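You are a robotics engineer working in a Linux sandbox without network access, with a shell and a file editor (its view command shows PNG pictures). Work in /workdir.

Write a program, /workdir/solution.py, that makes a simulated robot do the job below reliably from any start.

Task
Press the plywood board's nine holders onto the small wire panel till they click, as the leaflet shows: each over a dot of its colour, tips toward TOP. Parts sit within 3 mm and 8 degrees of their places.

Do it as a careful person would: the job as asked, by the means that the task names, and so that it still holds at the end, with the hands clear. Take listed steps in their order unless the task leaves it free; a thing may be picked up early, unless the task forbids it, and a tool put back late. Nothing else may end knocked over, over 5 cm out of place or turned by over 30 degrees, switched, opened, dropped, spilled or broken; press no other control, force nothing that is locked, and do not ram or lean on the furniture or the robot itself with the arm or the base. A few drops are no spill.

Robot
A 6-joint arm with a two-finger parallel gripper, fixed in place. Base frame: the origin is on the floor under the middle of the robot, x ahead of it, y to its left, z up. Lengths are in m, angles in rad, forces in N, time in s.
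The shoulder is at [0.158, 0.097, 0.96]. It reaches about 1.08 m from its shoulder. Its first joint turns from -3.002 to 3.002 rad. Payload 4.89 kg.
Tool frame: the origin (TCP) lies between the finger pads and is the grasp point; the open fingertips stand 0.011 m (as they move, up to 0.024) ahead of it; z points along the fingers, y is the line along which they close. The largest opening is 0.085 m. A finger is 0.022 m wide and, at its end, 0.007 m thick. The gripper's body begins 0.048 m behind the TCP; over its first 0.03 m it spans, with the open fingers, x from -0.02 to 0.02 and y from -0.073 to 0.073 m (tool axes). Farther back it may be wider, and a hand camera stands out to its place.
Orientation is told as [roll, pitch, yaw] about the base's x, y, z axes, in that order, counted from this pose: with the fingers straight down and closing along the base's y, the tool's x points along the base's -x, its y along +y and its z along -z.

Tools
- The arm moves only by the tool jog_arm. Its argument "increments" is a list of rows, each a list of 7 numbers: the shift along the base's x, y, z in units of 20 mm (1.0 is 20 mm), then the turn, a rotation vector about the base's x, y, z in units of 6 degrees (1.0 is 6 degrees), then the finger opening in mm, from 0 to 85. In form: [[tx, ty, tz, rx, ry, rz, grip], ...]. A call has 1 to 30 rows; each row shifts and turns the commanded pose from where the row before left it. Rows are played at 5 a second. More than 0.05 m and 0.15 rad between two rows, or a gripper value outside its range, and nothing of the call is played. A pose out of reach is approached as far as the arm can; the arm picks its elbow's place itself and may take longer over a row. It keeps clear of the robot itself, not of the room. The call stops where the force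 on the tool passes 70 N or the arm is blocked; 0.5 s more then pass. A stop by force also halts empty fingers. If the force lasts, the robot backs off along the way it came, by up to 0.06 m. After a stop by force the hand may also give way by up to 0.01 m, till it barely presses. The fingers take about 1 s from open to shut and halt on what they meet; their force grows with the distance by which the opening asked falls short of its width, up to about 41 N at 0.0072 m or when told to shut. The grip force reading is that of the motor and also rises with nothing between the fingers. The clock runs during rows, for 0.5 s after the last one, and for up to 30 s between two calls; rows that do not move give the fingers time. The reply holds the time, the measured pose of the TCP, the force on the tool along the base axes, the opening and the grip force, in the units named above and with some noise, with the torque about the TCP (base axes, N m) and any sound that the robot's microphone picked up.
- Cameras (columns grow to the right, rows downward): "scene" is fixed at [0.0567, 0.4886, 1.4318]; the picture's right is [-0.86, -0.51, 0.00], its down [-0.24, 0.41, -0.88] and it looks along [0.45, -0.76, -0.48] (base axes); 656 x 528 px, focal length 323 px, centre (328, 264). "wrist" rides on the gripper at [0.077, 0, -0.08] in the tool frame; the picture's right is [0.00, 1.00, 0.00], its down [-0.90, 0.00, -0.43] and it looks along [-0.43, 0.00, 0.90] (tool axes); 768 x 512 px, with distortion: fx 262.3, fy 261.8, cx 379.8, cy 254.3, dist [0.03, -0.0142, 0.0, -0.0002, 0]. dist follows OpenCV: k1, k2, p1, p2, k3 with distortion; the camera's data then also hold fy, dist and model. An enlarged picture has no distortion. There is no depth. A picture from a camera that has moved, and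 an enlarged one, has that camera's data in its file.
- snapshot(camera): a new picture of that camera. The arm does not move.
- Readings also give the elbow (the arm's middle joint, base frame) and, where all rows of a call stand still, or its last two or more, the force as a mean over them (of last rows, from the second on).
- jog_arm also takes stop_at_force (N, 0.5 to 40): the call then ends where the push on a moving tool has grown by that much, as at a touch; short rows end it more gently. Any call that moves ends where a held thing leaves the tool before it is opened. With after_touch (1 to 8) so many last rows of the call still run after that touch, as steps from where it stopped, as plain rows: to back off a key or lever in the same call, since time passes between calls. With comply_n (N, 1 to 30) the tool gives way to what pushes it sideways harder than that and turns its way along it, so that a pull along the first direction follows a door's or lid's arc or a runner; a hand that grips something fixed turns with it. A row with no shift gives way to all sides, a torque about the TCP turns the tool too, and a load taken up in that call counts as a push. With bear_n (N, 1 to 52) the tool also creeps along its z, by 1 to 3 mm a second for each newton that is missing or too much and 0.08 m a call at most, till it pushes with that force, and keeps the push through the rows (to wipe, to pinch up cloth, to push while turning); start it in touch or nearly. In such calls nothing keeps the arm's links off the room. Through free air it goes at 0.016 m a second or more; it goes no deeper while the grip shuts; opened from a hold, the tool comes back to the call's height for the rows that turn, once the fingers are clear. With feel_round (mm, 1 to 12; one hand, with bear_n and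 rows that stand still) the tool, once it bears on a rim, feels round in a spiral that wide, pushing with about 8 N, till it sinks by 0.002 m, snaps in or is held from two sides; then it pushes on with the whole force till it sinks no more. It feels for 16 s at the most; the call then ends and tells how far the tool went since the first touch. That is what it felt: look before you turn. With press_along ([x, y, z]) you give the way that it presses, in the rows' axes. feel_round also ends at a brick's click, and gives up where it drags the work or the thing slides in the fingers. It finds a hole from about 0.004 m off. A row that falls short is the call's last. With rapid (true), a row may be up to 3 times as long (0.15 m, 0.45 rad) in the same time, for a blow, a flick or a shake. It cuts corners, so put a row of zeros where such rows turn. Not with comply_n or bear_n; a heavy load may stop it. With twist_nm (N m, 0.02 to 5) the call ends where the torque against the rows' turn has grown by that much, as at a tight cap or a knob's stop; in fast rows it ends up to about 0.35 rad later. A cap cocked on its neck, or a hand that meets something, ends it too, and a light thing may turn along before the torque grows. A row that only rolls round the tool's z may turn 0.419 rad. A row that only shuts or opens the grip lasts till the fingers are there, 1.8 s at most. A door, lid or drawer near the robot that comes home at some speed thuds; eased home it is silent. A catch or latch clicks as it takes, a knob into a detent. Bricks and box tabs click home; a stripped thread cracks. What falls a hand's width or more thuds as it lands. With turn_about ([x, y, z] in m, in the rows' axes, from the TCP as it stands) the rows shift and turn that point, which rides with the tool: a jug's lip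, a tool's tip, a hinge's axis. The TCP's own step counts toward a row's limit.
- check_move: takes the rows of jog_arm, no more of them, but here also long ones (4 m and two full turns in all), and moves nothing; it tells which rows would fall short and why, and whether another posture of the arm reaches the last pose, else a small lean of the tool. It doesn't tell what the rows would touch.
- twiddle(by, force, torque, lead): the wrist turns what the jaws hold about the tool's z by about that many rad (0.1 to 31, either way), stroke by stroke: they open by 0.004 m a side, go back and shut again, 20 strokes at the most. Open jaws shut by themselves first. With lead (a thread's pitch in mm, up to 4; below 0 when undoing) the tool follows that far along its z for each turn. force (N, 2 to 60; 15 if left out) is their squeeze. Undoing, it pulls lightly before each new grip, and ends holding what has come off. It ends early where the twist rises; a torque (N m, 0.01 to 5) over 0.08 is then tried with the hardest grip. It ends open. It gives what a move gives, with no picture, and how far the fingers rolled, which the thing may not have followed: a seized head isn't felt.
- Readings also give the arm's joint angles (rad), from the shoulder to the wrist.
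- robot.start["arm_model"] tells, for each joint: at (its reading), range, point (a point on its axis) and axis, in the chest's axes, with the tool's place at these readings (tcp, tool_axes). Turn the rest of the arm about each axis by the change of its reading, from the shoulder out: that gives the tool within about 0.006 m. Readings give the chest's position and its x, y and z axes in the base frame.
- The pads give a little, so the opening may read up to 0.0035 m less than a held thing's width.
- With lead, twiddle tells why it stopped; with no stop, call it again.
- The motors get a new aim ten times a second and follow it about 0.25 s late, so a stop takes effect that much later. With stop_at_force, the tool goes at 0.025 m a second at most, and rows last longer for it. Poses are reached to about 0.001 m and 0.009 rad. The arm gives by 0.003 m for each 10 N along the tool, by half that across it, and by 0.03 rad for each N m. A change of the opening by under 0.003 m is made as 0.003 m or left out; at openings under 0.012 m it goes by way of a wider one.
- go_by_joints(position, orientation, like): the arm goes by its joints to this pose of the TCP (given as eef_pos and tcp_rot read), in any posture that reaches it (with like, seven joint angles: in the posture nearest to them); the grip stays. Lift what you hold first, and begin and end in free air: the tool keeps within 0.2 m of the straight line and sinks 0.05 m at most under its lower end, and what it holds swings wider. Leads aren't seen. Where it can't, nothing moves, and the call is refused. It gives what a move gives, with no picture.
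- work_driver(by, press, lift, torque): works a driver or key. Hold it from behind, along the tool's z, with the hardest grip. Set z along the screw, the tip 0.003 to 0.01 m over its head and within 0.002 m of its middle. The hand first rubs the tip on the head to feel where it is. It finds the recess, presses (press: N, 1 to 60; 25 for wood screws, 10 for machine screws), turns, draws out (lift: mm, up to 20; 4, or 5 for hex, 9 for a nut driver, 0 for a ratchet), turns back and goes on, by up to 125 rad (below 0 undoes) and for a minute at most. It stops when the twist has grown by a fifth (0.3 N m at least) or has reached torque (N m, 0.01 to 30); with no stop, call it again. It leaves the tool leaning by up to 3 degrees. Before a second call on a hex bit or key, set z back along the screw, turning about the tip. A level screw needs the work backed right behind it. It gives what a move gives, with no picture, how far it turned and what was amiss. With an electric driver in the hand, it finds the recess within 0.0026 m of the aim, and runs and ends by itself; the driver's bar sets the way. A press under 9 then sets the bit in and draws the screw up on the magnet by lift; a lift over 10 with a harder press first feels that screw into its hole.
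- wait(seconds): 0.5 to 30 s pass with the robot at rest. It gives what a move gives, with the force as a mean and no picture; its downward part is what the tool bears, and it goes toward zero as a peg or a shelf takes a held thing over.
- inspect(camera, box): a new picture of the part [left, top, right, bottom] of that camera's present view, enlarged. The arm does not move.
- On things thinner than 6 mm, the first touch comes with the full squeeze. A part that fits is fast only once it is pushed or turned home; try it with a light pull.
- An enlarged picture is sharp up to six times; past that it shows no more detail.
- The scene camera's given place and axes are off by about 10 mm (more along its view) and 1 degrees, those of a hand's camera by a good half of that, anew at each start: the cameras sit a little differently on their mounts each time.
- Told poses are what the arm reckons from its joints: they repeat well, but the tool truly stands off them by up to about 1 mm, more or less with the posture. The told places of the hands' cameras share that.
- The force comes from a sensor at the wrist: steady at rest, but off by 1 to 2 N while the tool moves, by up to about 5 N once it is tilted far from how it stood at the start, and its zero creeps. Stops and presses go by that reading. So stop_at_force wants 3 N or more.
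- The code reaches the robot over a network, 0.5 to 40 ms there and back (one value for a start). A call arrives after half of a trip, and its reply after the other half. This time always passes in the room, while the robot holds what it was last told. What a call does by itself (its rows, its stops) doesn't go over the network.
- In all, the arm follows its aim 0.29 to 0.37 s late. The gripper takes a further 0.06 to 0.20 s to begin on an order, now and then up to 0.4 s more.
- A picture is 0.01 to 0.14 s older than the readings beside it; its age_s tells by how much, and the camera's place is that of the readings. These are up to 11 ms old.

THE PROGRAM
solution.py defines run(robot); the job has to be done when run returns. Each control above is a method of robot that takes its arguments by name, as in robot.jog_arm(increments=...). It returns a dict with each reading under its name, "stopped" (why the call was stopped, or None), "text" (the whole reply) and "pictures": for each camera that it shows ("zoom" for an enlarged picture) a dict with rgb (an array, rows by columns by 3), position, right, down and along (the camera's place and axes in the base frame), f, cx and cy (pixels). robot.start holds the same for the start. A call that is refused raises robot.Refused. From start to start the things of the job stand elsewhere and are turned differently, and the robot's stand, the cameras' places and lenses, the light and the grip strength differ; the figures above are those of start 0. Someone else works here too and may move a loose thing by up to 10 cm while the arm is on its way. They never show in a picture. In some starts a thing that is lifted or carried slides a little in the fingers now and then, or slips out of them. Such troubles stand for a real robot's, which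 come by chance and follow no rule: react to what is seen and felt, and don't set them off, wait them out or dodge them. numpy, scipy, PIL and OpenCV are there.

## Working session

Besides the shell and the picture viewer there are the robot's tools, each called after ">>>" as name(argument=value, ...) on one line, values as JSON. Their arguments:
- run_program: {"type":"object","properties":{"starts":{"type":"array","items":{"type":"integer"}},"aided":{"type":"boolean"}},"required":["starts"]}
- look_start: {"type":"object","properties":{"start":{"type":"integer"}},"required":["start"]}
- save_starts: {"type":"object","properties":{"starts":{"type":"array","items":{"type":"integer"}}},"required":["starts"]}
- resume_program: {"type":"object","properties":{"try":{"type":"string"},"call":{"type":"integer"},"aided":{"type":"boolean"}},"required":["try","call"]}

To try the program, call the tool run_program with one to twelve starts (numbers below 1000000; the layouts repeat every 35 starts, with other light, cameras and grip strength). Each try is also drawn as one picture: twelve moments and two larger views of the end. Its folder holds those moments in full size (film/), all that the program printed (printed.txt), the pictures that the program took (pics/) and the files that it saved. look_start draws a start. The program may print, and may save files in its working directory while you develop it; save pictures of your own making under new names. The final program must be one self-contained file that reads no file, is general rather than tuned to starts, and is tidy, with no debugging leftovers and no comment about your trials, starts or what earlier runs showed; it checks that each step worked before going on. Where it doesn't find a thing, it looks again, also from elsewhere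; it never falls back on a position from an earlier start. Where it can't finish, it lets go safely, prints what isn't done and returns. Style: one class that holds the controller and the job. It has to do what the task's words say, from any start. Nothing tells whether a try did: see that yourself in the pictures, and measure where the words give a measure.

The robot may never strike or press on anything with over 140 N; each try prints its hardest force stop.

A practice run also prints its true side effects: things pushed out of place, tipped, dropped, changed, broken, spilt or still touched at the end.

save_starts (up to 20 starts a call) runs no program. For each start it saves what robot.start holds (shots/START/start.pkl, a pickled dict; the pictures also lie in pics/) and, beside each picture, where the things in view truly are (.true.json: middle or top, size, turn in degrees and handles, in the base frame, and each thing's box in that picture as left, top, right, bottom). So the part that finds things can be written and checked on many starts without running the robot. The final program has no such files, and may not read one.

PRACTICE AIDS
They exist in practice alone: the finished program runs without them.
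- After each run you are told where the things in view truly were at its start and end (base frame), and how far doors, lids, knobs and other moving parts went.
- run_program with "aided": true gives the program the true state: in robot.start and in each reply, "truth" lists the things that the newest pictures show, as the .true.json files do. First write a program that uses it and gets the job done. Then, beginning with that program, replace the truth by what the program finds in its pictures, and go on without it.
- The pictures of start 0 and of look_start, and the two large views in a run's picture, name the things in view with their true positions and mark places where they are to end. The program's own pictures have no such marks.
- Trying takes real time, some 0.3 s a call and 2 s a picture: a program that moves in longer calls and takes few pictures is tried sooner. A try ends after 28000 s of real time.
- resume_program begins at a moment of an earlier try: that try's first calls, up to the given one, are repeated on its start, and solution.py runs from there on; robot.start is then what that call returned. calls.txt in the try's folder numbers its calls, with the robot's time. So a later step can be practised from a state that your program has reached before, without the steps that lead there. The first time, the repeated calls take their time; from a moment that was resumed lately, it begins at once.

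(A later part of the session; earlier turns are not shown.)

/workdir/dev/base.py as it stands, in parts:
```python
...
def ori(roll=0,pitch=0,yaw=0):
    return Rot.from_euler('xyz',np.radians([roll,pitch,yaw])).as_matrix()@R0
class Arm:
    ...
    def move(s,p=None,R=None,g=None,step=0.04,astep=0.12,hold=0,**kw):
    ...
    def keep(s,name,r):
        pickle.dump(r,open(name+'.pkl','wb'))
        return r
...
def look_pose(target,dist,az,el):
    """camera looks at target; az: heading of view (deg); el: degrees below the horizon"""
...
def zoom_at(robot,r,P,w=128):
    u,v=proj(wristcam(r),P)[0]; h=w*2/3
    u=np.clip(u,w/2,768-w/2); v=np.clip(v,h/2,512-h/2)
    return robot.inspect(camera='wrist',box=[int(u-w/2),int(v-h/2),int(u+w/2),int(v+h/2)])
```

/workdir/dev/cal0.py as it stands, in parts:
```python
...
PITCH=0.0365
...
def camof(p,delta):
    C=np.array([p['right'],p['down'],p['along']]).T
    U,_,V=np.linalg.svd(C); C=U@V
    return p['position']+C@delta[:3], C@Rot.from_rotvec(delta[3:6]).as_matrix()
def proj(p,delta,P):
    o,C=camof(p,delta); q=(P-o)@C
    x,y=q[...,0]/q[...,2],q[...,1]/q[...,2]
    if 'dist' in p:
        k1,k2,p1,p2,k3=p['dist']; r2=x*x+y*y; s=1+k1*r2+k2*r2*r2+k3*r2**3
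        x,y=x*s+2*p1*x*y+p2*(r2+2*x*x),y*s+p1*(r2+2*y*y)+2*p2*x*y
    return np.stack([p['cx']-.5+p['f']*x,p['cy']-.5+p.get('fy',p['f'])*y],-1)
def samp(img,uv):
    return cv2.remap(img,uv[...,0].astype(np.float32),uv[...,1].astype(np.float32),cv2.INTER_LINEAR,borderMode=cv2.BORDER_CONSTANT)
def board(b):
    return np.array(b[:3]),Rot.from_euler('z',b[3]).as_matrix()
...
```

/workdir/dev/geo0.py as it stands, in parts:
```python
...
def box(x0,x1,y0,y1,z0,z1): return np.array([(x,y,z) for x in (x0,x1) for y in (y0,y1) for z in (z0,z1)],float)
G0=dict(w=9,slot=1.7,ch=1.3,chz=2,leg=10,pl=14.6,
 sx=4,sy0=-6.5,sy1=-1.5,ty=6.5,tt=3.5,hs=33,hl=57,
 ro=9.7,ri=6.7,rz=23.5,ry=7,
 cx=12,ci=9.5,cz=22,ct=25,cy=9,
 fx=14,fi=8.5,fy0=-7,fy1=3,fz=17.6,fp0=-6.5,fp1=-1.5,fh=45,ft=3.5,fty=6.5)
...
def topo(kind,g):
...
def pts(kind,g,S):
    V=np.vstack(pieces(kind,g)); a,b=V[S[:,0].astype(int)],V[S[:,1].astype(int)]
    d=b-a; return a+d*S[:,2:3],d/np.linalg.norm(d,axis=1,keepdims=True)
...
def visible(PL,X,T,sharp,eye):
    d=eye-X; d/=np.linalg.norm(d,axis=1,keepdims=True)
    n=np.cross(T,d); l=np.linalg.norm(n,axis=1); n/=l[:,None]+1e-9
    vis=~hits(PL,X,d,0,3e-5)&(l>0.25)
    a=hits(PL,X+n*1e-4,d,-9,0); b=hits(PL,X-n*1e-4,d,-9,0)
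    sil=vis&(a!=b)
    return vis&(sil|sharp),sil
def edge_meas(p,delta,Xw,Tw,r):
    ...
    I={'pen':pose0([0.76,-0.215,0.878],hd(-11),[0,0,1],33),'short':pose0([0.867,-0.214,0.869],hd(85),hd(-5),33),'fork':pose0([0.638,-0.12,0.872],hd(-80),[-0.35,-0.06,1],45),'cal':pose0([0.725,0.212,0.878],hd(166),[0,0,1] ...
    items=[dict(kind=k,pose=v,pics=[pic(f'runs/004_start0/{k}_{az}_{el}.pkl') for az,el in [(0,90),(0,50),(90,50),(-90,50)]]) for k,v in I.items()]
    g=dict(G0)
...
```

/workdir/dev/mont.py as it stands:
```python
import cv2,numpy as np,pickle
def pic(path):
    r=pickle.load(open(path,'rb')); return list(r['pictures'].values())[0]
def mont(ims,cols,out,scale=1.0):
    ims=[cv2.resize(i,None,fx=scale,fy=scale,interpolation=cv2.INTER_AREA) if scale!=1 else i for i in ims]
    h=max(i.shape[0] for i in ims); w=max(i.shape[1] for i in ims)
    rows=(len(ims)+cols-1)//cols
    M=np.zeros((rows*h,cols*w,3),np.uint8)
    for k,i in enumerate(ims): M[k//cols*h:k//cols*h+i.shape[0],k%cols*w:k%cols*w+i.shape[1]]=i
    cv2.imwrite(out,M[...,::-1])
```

View /workdir/v/a.png

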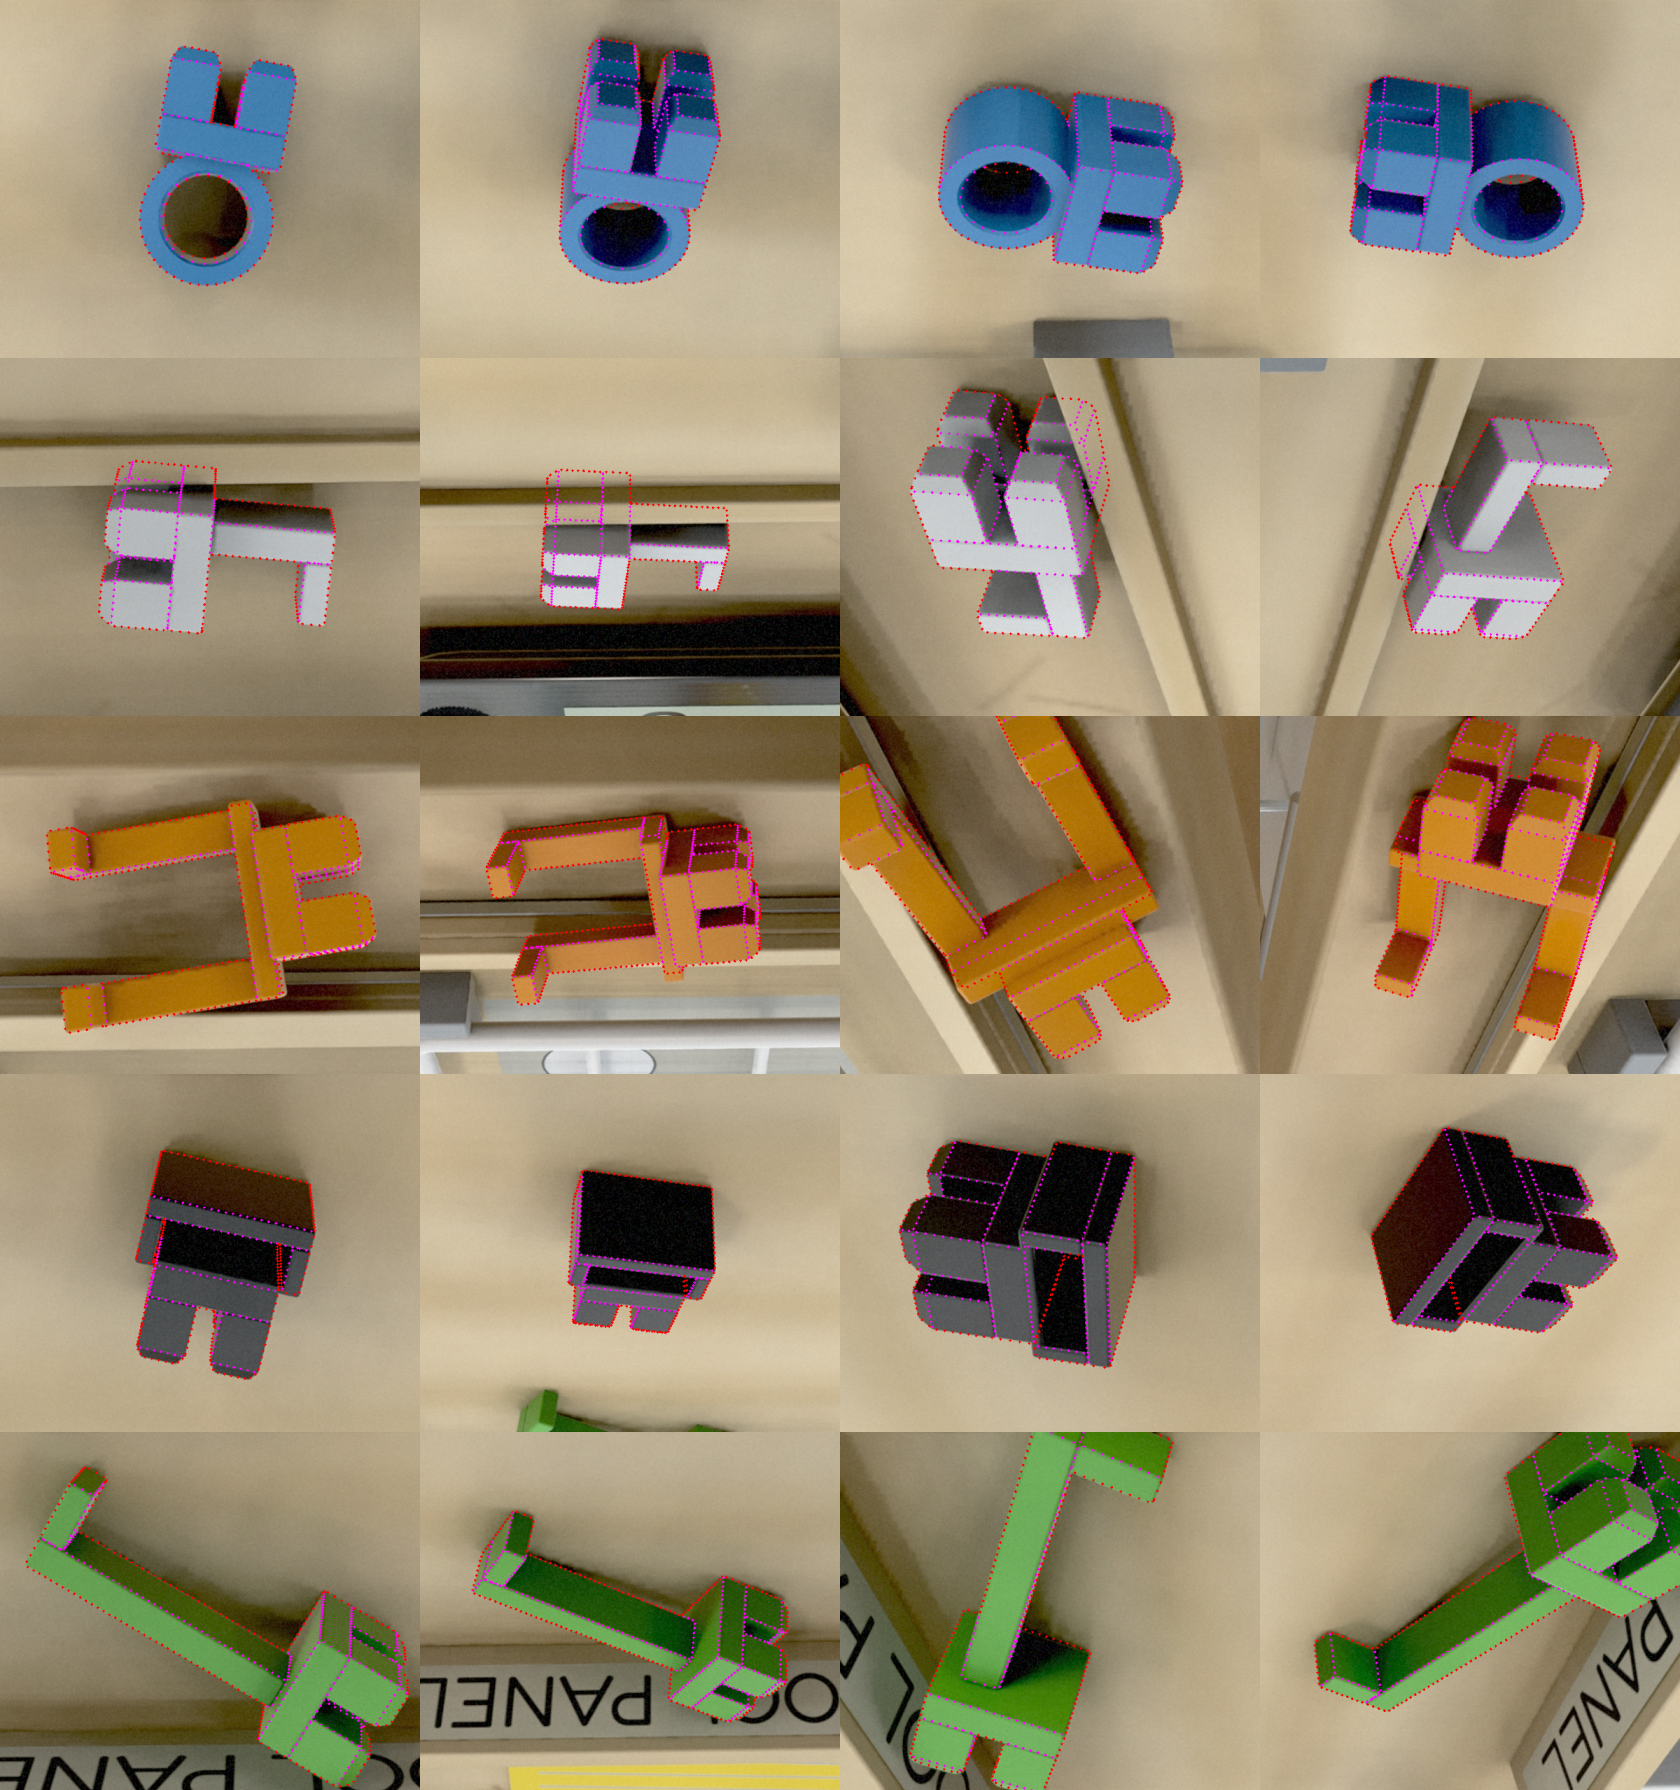

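```bash
cd /workdir
cat dev/base.py > solution.py; cat >> solution.py <<'EOF'
def run(robot):
    a=Arm(robot)
    sc=robot.start['pictures']['scene']
    P=np.array([0.62,0.3,1.22])
    az=np.degrees(np.arctan2(P[1]-sc['position'][1],P[0]-sc['position'][0]))
    a.move([0.6,0.1,1.28])
    for k,(y,g,pt) in enumerate([(0,40,0),(90,40,0),(90,85,0),(90,18,0)]):
        r=a.move([0.6,0.3,1.28],ori(0,pt,az+y+(0 if y==0 else 0)),g=g,hold=4)
        u,v=proj(sc,[0.6,0.3,1.37])[0]
        a.keep(f'grip{k}',robot.inspect(camera='scene',box=[int(u-130),int(max(0,v-105)),int(u+130),int(max(0,v-105)+210)])); a.keep(f'grip{k}_r',r)
    a.move([0.7,0.2,1.05],ori())
    c=np.array([0.801,0.13,0.869])
    for g in (0,18,30,45,60):
        a.move(c+[-0.02,0.235,0.04],g=g,hold=5)
        r=a.move(c+[-0.02,0.235,0.0],step=0.002,stop_at_force=4)
        print(g,r['eef_pos'],r['wrist_force'],r['finger_gap'],r['finger_force'])
        r=robot.wait(seconds=0.5)
        print(g,r['eef_pos'],r['wrist_force'],r['finger_gap'])
        a.move(c+[-0.02,0.235,0.08])
        a.keep(f'fing{g}',robot.snapshot(camera='wrist'))
    a.move(g=85)
    for k,(P,azs) in enumerate([([-0.075,-0.148,0.005],(0,60)),([0.1,0.29,0.01],(0,50)),([-0.075,0,0.005],(0,60)),([0.09,0.17,0.005],(0,50))]):
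        for j,(az,el) in enumerate([(azs[0],75),(azs[0],45),(azs[1],45)]):
            p,R=look_pose(c+P,0.19,az,el)
            a.move([p[0],p[1],1.0],R); r=a.move(p,R)
            a.keep(f'b{k}{j}',zoom_at(robot,r,c+P,w=160))
            a.move([p[0],p[1],1.0],R)
EOF
```

```text
(no output)
```

>>> run_program(starts=[4])

```text
start 4: the program ran to its end; ended at 100 s after 84 calls; force stops 0; side effects: none; picture: runs/006_start4/film.png
truly, at the start (base frame, m): caliper sleeve middle [0.927, 0.298, 0.869], turned -123.0 degrees; pliers fork middle [0.772, -0.144, 0.878], turned -55.0 degrees; long clip hook middle [0.69, 0.319, 0.874], turned -180.0 degrees; long clip hook middle [0.743, -0.103, 0.877], turned -177.0 degrees; pen loop middle [0.823, -0.139, 0.878], turned 38.0 degrees; pen loop middle [0.7, 0.444, 0.869], turned 160.0 degrees; short clip hook middle [0.814, 0.318, 0.878], turned -35.0 degrees; short clip hook middle [0.785, -0.049, 0.878], turned 71.0 degrees; short clip hook middle [0.805, -0.102, 0.885], turned 0.0 degrees; small wire panel middle [0.801, 0.13, 0.879], turned -90.0 degrees; tool panel project board middle [0.805, 0.13, 0.876], turned -90.0 degrees
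truly, at the end (base frame, m): caliper sleeve middle [0.927, 0.298, 0.869], turned -123.0 degrees; pliers fork middle [0.772, -0.144, 0.878], turned -55.0 degrees; long clip hook middle [0.69, 0.319, 0.874], turned -180.0 degrees; long clip hook middle [0.743, -0.103, 0.877], turned -177.0 degrees; pen loop middle [0.7, 0.444, 0.869], turned 160.0 degrees; short clip hook middle [0.814, 0.318, 0.878], turned -35.0 degrees; short clip hook middle [0.785, -0.049, 0.878], turned 71.0 degrees; short clip hook middle [0.805, -0.102, 0.885], turned 0.0 degrees; small wire panel middle [0.801, 0.13, 0.879], turned -90.0 degrees; tool panel project board middle [0.805, 0.13, 0.876], turned -90.0 degrees; thick printed peg middle [0.955, 0.205, 0.875], turned -90.0 degrees; printed hook middle [0.981, 0.134, 0.864], turned -140.0 degrees; printed peg middle [0.97, 0.255, 0.875], turned -90.0 degrees; printed test cube middle [1.06, 0.115, 0.87], turned -75.0 degrees; printed hook middle [1.051, 0.221, 0.864], turned -65.0 degrees; index card middle [0.98, 0.385, 0.861], turned -94.0 degrees
stopped stopped in row 11: the force on the tool changed by as much as was asked; the commanded pose now lies on the row's line, as far along as the tool got
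0 [0.7813, 0.3646, 0.8931] [1.4, 0.0, 0.4] 0.0 34.5
0 [0.7813, 0.3646, 0.8931] [1.2, 0.0, 0.2] 0.0
stopped stopped in row 11: the force on the tool changed by as much as was asked; the commanded pose now lies on the row's line, as far along as the tool got
18 [0.7814, 0.3649, 0.8934] [1.3, 0.1, 1.2] 0.0179 0.1
18 [0.7813, 0.365, 0.8934] [1.2, 0.2, 0.9] 0.0179
stopped stopped in row 11: the force on the tool changed by as much as was asked; the commanded pose now lies on the row's line, as far along as the tool got
30 [0.7808, 0.365, 0.8927] [0.4, 0.0, 1.5] 0.0299 0.1
30 [0.7809, 0.365, 0.8927] [0.4, -0.2, 1.1] 0.0299
stopped stopped in row 12: the force on the tool changed by as much as was asked; the commanded pose now lies on the row's line, as far along as the tool got
45 [0.7809, 0.3645, 0.8912] [0.3, 0.2, 1.4] 0.0447 0.1
45 [0.7809, 0.3645, 0.8913] [0.1, 0.3, 1.1] 0.0447
stopped stopped in row 13: the force on the tool changed by as much as was asked; the commanded pose now lies on the row's line, as far along as the tool got
60 [0.7808, 0.3658, 0.8882] [0.6, -1.1, 1.2] 0.0601 0.1
60 [0.7808, 0.3658, 0.8882] [0.5, -0.8, 1.0] 0.0601
```

```bash
cd /workdir
python3 -c "
import sys; sys.path.insert(0,'dev')
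from mont import *
d='runs/006_start4/'
mont([(255*(pic(d+f'grip{k}.pkl')['rgb']/255)**0.6).astype(np.uint8) for k in range(4)],2,'v/a.png',1)
mont([pic(d+f'b{k}{j}.pkl')['rgb'] for k in range(4) for j in range(3)],3,'v/b.png',0.7)
"
```

```text
(no output)
```

View /workdir/v/a.png

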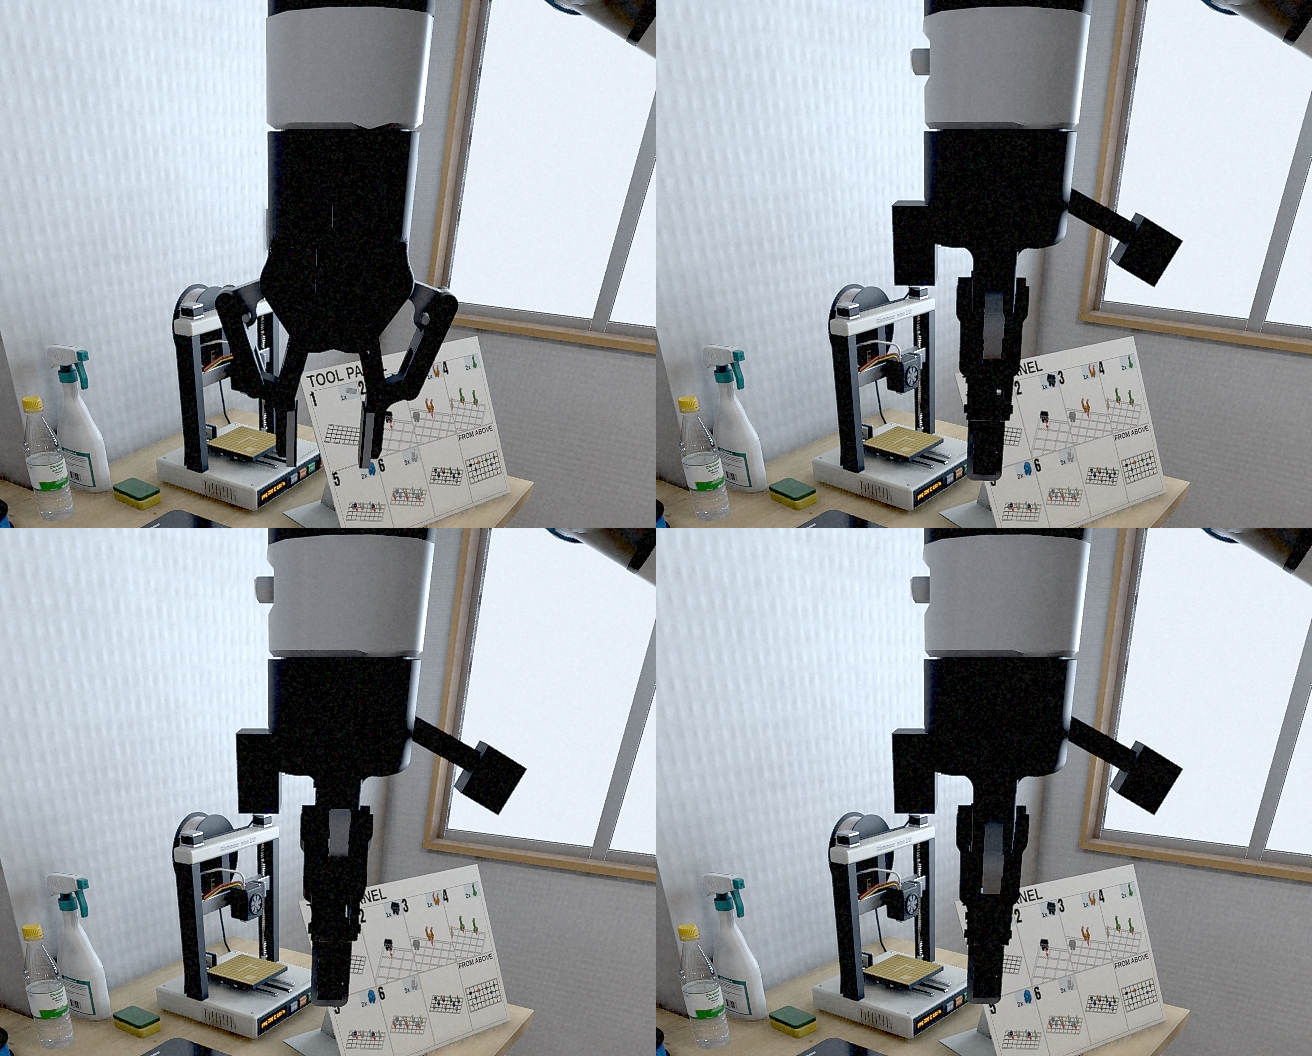

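View /workdir/v/b.png

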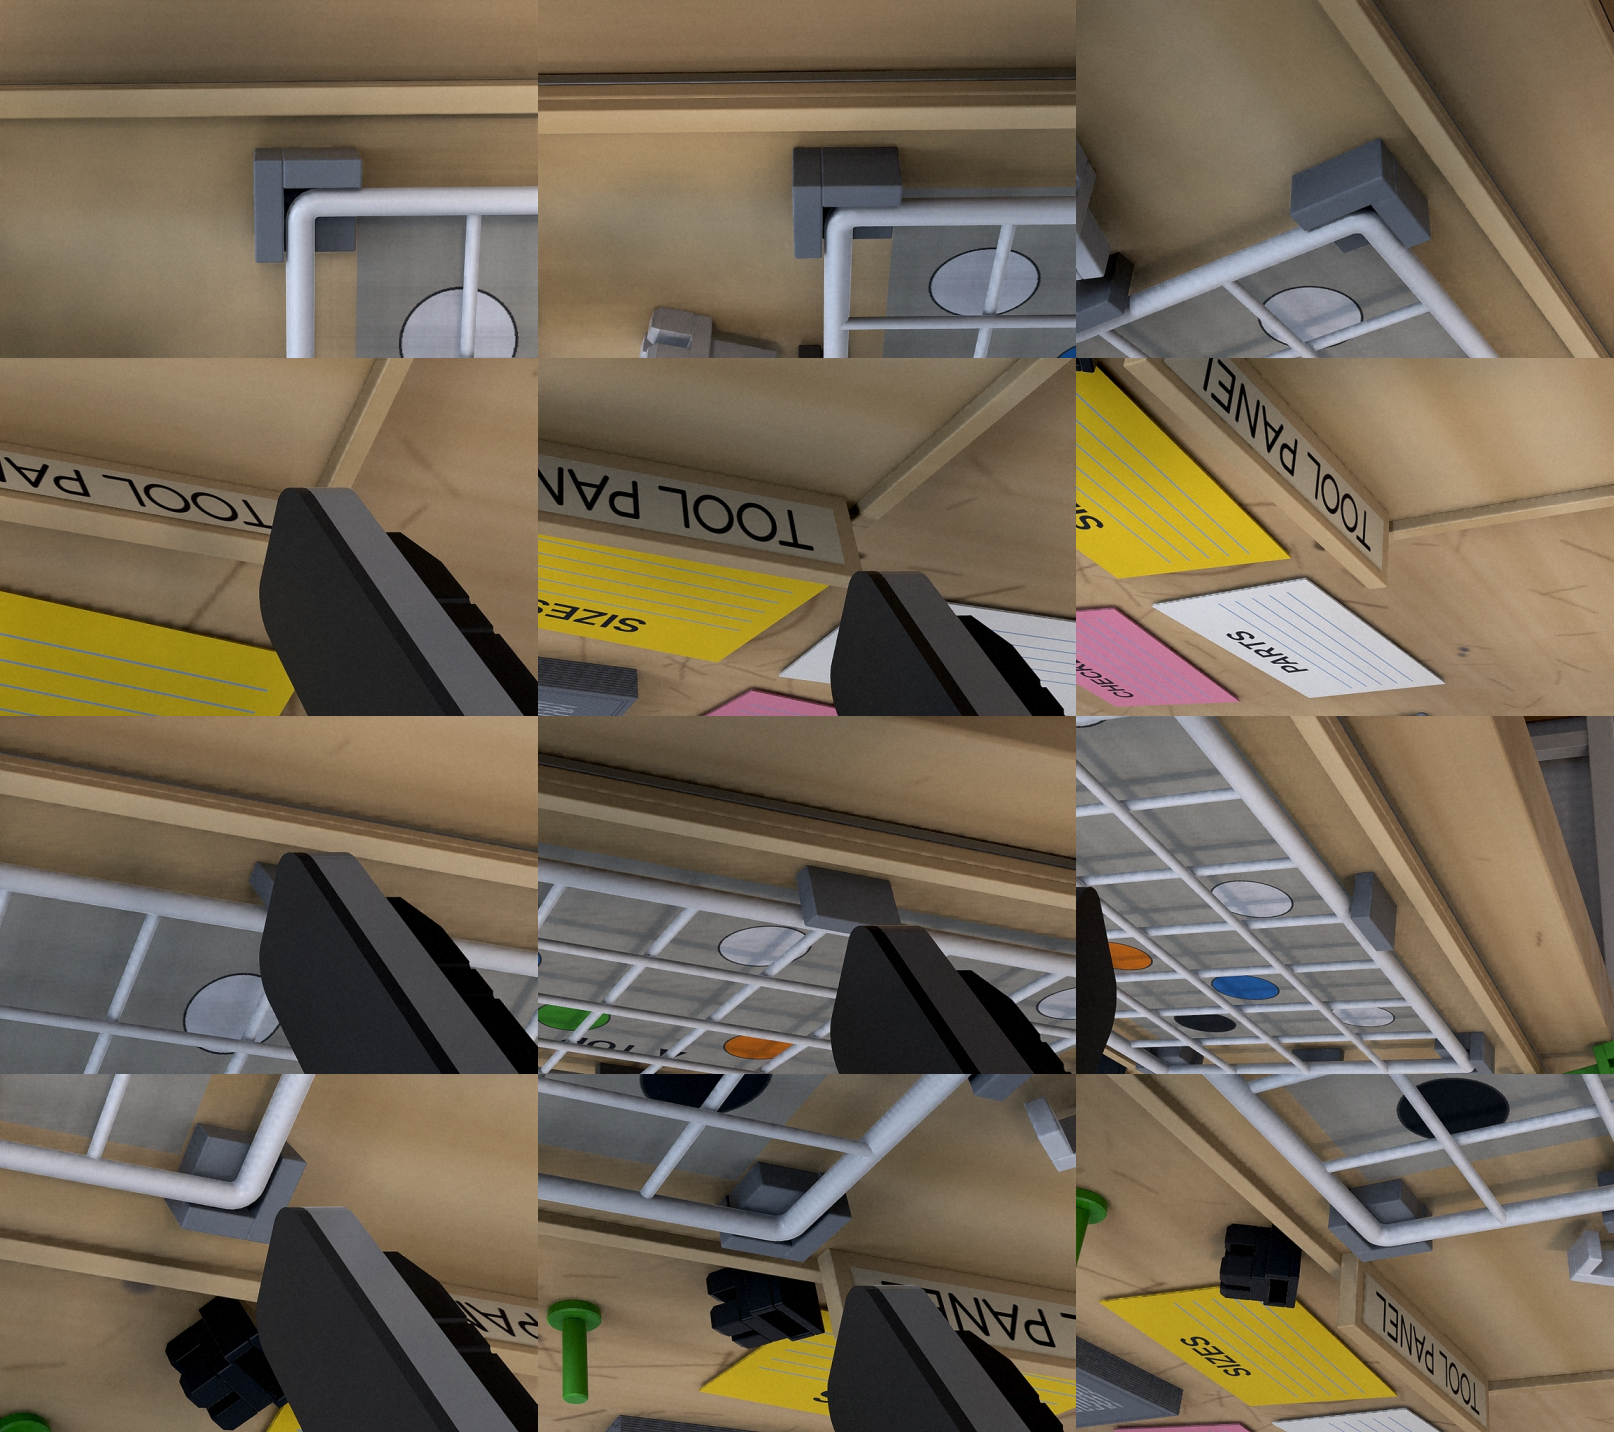

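```bash
cd /workdir
cat > dev/brd.py <<'EOF'
from geo0 import *
import geo0
G0.clear(); G0.update(X=296,Y0=-96,Y1=96,t=5,h=6,nx0=-300,nx1=-170,ny0=90,ny1=96,nh=24,bx=149.5,by=76.5,bt=6,bl=23,bh=13,mw=12,w=0)
def pcs(kind,g):
    X,Y0,Y1,t,h=[g[k] for k in('X','Y0','Y1','t','h')]
    P=[box(-X,X,Y0,Y1,-9,0),box(-X,X,Y0,Y0+t,0,h),box(-X,X,Y1-t,Y1,0,h),box(-X,-X+t,Y0+t,Y1-t,0,h),box(X-t,X,Y0+t,Y1-t,0,h),box(g['nx0'],g['nx1'],g['ny0'],g['ny1'],0,g['nh'])]
    bx,by,bt,bl,bh,mw=[g[k] for k in('bx','by','bt','bl','bh','mw')]
    for a in (-1,1):
        P+=[box(-mw,mw,by,by+bt,0,bh)*[1,a,1],box(bx,bx+bt,-mw,mw,0,bh)*[a,1,1]]
        for b in (-1,1): P+=[box(bx,bx+bt,by+bt-bl,by+bt,0,bh)*[a,b,1],box(bx+bt-bl,bx,by,by+bt,0,bh)*[a,b,1]]
    return [p*1e-3 for p in P]
geo0.pieces=pcs
V=[]
for i,names in [(0,[f'runs/005_start0/cal{k}.pkl' for k in range(4)]+[f'runs/003_start0/{k}.pkl' for k in('low','low2','low3')]+[f'runs/004_start0/{k}_{az}_{el}.pkl' for k in('short','fork','long') for az,el in [(0,90),(0,50),(90,50),(-90,50)]]),(4,[f'runs/006_start4/b{k}{j}.pkl' for k in range(4) for j in range(3)])]:
    x=np.load(f'dev/cal{i}.npy')
    V+=[(pic(n),x,n) for n in names]
g=dict(G0); free=[k for k in g if k!='w']
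for rr in (4e-3,3e-3,2e-3,1.5e-3,1e-3,1e-3):
    S,PL=topo('b',g); S=S[::3]; X,T=pts('b',g,S); M=[]
    for p,x,n in V:
        o,B=board(x[6:]); eye=(camof(p,x)[0]-o)@B
        uv=proj(p,x,X@B.T+o); ins=(uv>0).all(1)&(uv<[767,511]).all(1)
        v=np.flatnonzero(ins); v=v[visible(PL,X[v],T[v],S[v,3]>0,eye)[0]]
        q,nn,ok,uv=edge_meas(p,x,X[v]@B.T+o,T[v]@B.T,max(2,int(rr*p['f']/0.2)))
        M.append((v[ok],q[ok],nn[ok],uv))
    def res(z):
        gg=dict(g); gg.update(zip(free,z)); X,_=pts('b',gg,S)
        return np.concatenate([((proj(p,x,X[v]@board(x[6:])[1].T+x[6:9])-q)*nn).sum(1)*200/p['f'] for (p,x,n),(v,q,nn,_) in zip(V,M)]+[(z-[G0[k] for k in free])*.05])
    g.update(zip(free,least_squares(res,[g[k] for k in free],loss='cauchy',f_scale=0.5,max_nfev=15).x))
print({k:round(float(v),1) for k,v in g.items()})
ims=[]
for k in (5,6,9,16,21,24,28,30,27):
    im=(255*(V[k][0]['rgb']/255)**0.7).astype(np.uint8)
    for u in M[k][3]: cv2.circle(im,tuple((u*16).astype(int)),20 if V[k][0]['f']>300 else 8,(255,0,0),-1,shift=4)
    ims.append(im)
mont(ims,3,'v/a.png',0.75)
EOF
python3 dev/brd.py
```

```text
{'X': 299.7, 'Y0': -95.9, 'Y1': 98.2, 't': 5.8, 'h': 3.4, 'nx0': -307.6, 'nx1': -170.2, 'ny0': 91.5, 'ny1': 97.5, 'nh': 23.3, 'bx': 148.9, 'by': 75.8, 'bt': 6.5, 'bl': 21.8, 'bh': 11.3, 'mw': 11.9, 'w': 0.0}
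```

View /workdir/v/a.png

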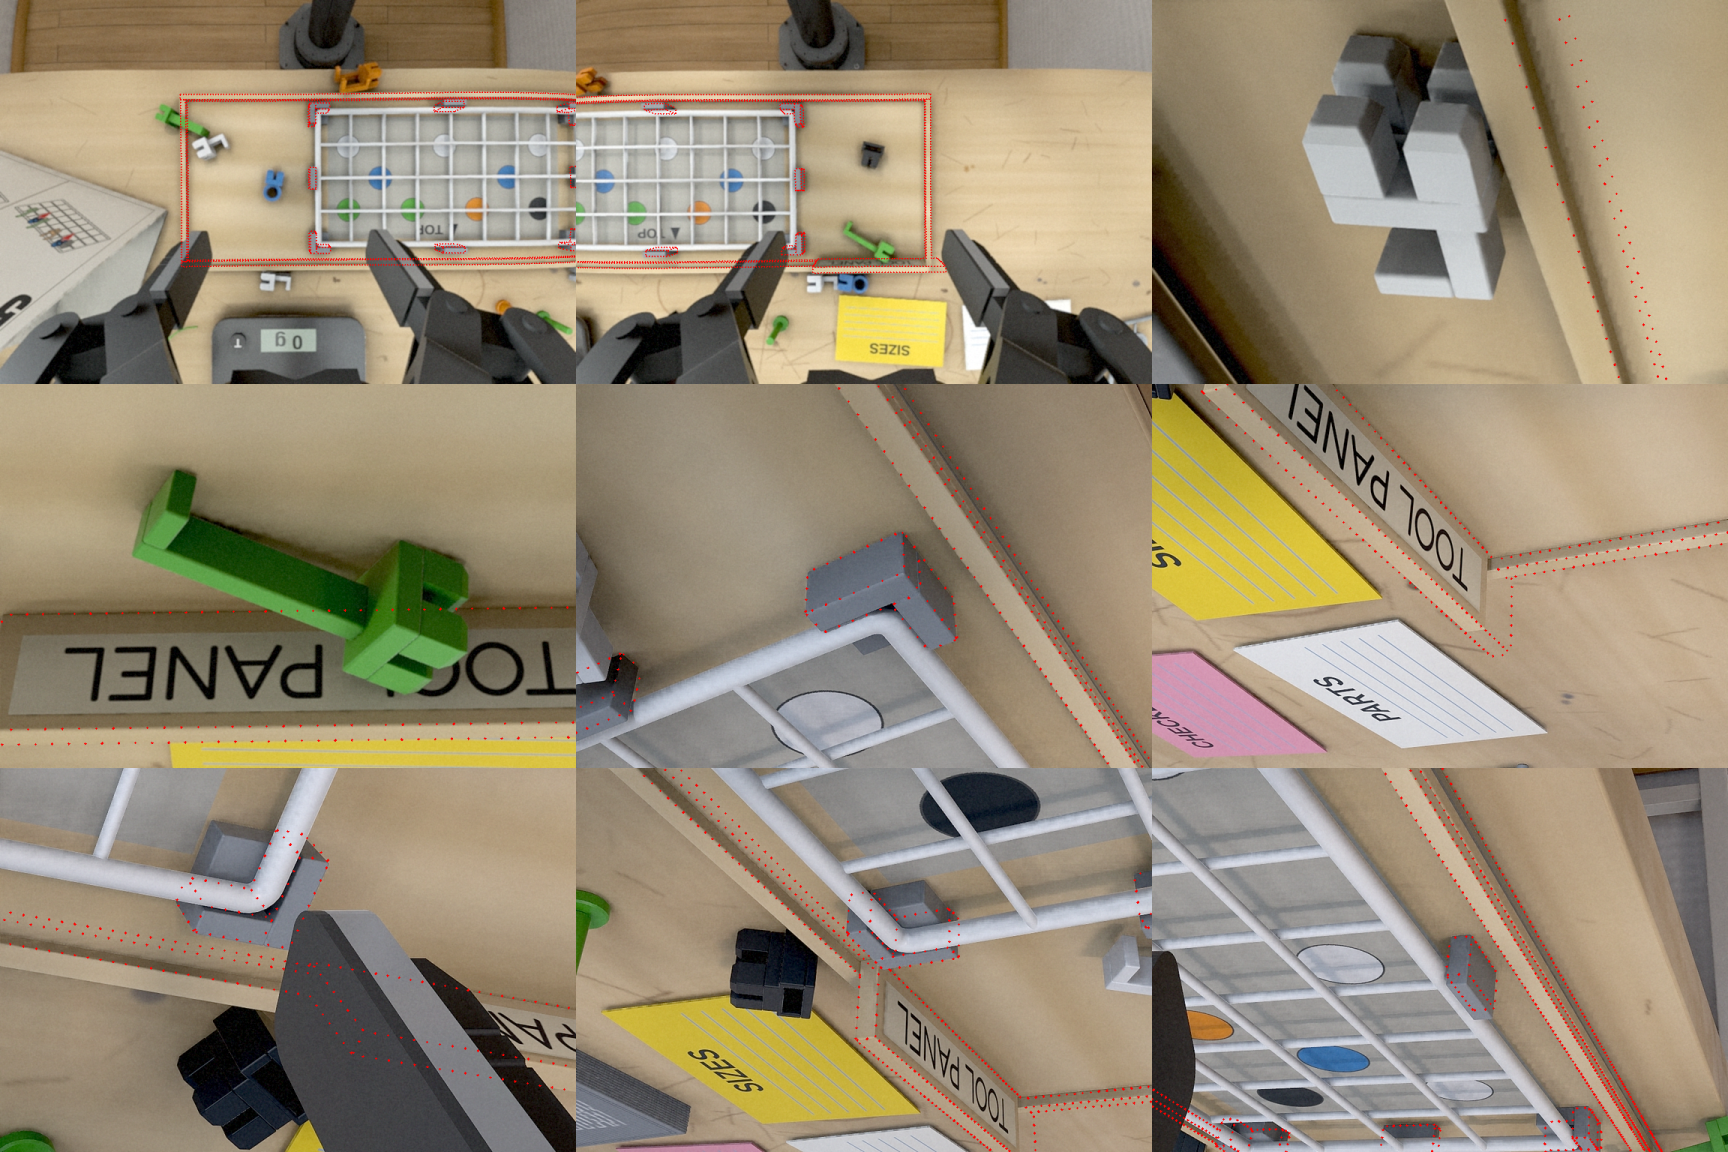

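```bash
cd /workdir; sed -i 's/X=296,Y0=-96,Y1=96,t=5,h=6,nx0=-300,nx1=-170,ny0=90,ny1=96/X=300,Y0=-96,Y1=104,t=6,h=4,nx0=-299,nx1=-170,ny0=92,ny1=98/; s/(4e-3,3e-3,2e-3,1.5e-3,1e-3,1e-3)/(2e-3,1.5e-3,1e-3,1e-3)/' dev/brd.py; python3 dev/brd.py
cat > dev/wires.py <<'EOF'
from cal0 import *
for i in range(10):
    x=np.load(f'dev/cal{i}.npy'); o,B=board(x[6:]); pics=[pic(f'runs/005_start{i}/cal{k}.pkl') for k in range(4)]
    rows=[[],[]]
    for p in pics:
        eye=(camof(p,x)[0]-o)@B; img=p['rgb'].astype(np.float32).min(2)
        for ax in (0,1):
            for a in (range(-3,4) if ax==0 else range(-1,2)):
                for b in (np.arange(-1.5,2) if ax==0 else np.arange(-2.5,3)):
                    s=np.arange(-0.004,0.004,0.0001); P=np.zeros((5,len(s),3)); P[...,ax]=a*PITCH+s; P[...,1-ax]=b*PITCH+np.linspace(-.003,.003,5)[:,None]; P[...,2]=0.010
                    uv=proj(p,x,P@B.T+o)
                    if uv.min()<1 or uv[...,1].max()>400 or uv[...,0].max()>766: continue
                    g=np.gradient(cv2.GaussianBlur(samp(img,uv).mean(0)[None],(9,1),1.5)[0]); l,r=s[g.argmax()],s[g.argmin()]
                    sl=(eye[ax]-a*PITCH)/(eye[2]-.01)
                    if 0.002<r-l<0.0055: rows[ax].append((a,sl,(l+r)/2,(r-l)/np.hypot(1,sl),b))
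    out=[]
    for ax in (0,1):
        A=np.array(rows[ax]); f=least_squares(lambda z:z[0]+z[1]*A[:,0]-z[2]*A[:,1]+z[3]*A[:,4]*PITCH-A[:,2],np.zeros(4),loss='cauchy',f_scale=2e-4,x_scale=1e-3)
        out+=[*(f.x*1e3),np.median(A[:,3])*1e3]
    print(i,np.round(out,2),round(x[8],4))
EOF
python3 dev/wires.py
```

```text
{'X': 299.8, 'Y0': -96.0, 'Y1': 104.0, 't': 6.0, 'h': 3.4, 'nx0': -289.9, 'nx1': -170.2, 'ny0': 91.5, 'ny1': 97.6, 'nh': 23.3, 'bx': 149.3, 'by': 76.2, 'bt': 6.2, 'bl': 21.9, 'bh': 11.4, 'mw': 11.9, 'w': 0.0}
0 [ 0.02 -0.05 -1.17 -0.33  3.14  0.   -0.08  2.   -0.56  2.83] 0.8698
1 [ 0.5   0.03 -1.8  -0.01  2.21 -0.08 -0.06  1.75 -0.01  2.67] 0.8694
2 [ 0.75 -0.11 -0.4  -0.01  2.24  0.03 -0.04  1.53 -0.13  2.88] 0.8692
3 [ 0.7  -0.17 -0.34  1.19  2.36 -0.38 -0.1   2.3   0.2   2.65] 0.8701
4 [ 0.09 -0.02 -1.45 -0.65  2.89 -0.17 -0.1   1.89  0.58  2.66] 0.87
5 [ -0.6   -0.52  -0.65 -42.46   1.57   0.05  -0.05   1.28  -0.25   2.67] 0.869
6 [ 0.59  0.1  -1.91  0.75  2.21 -0.11 -0.08  1.87  0.03  2.7 ] 0.869
7 [ 0.04 -0.04 -1.27  0.46  3.16  0.02 -0.07  1.72  0.09  2.73] 0.869
8 [ 0.65  0.01 -1.16 -1.41  2.58 -0.1  -0.05  1.76 -0.35  2.75] 0.8694
9 [ 0.23 -0.03 -1.77 -1.91  2.47  0.   -0.08  1.56 -0.65  2.57] 0.8685
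```

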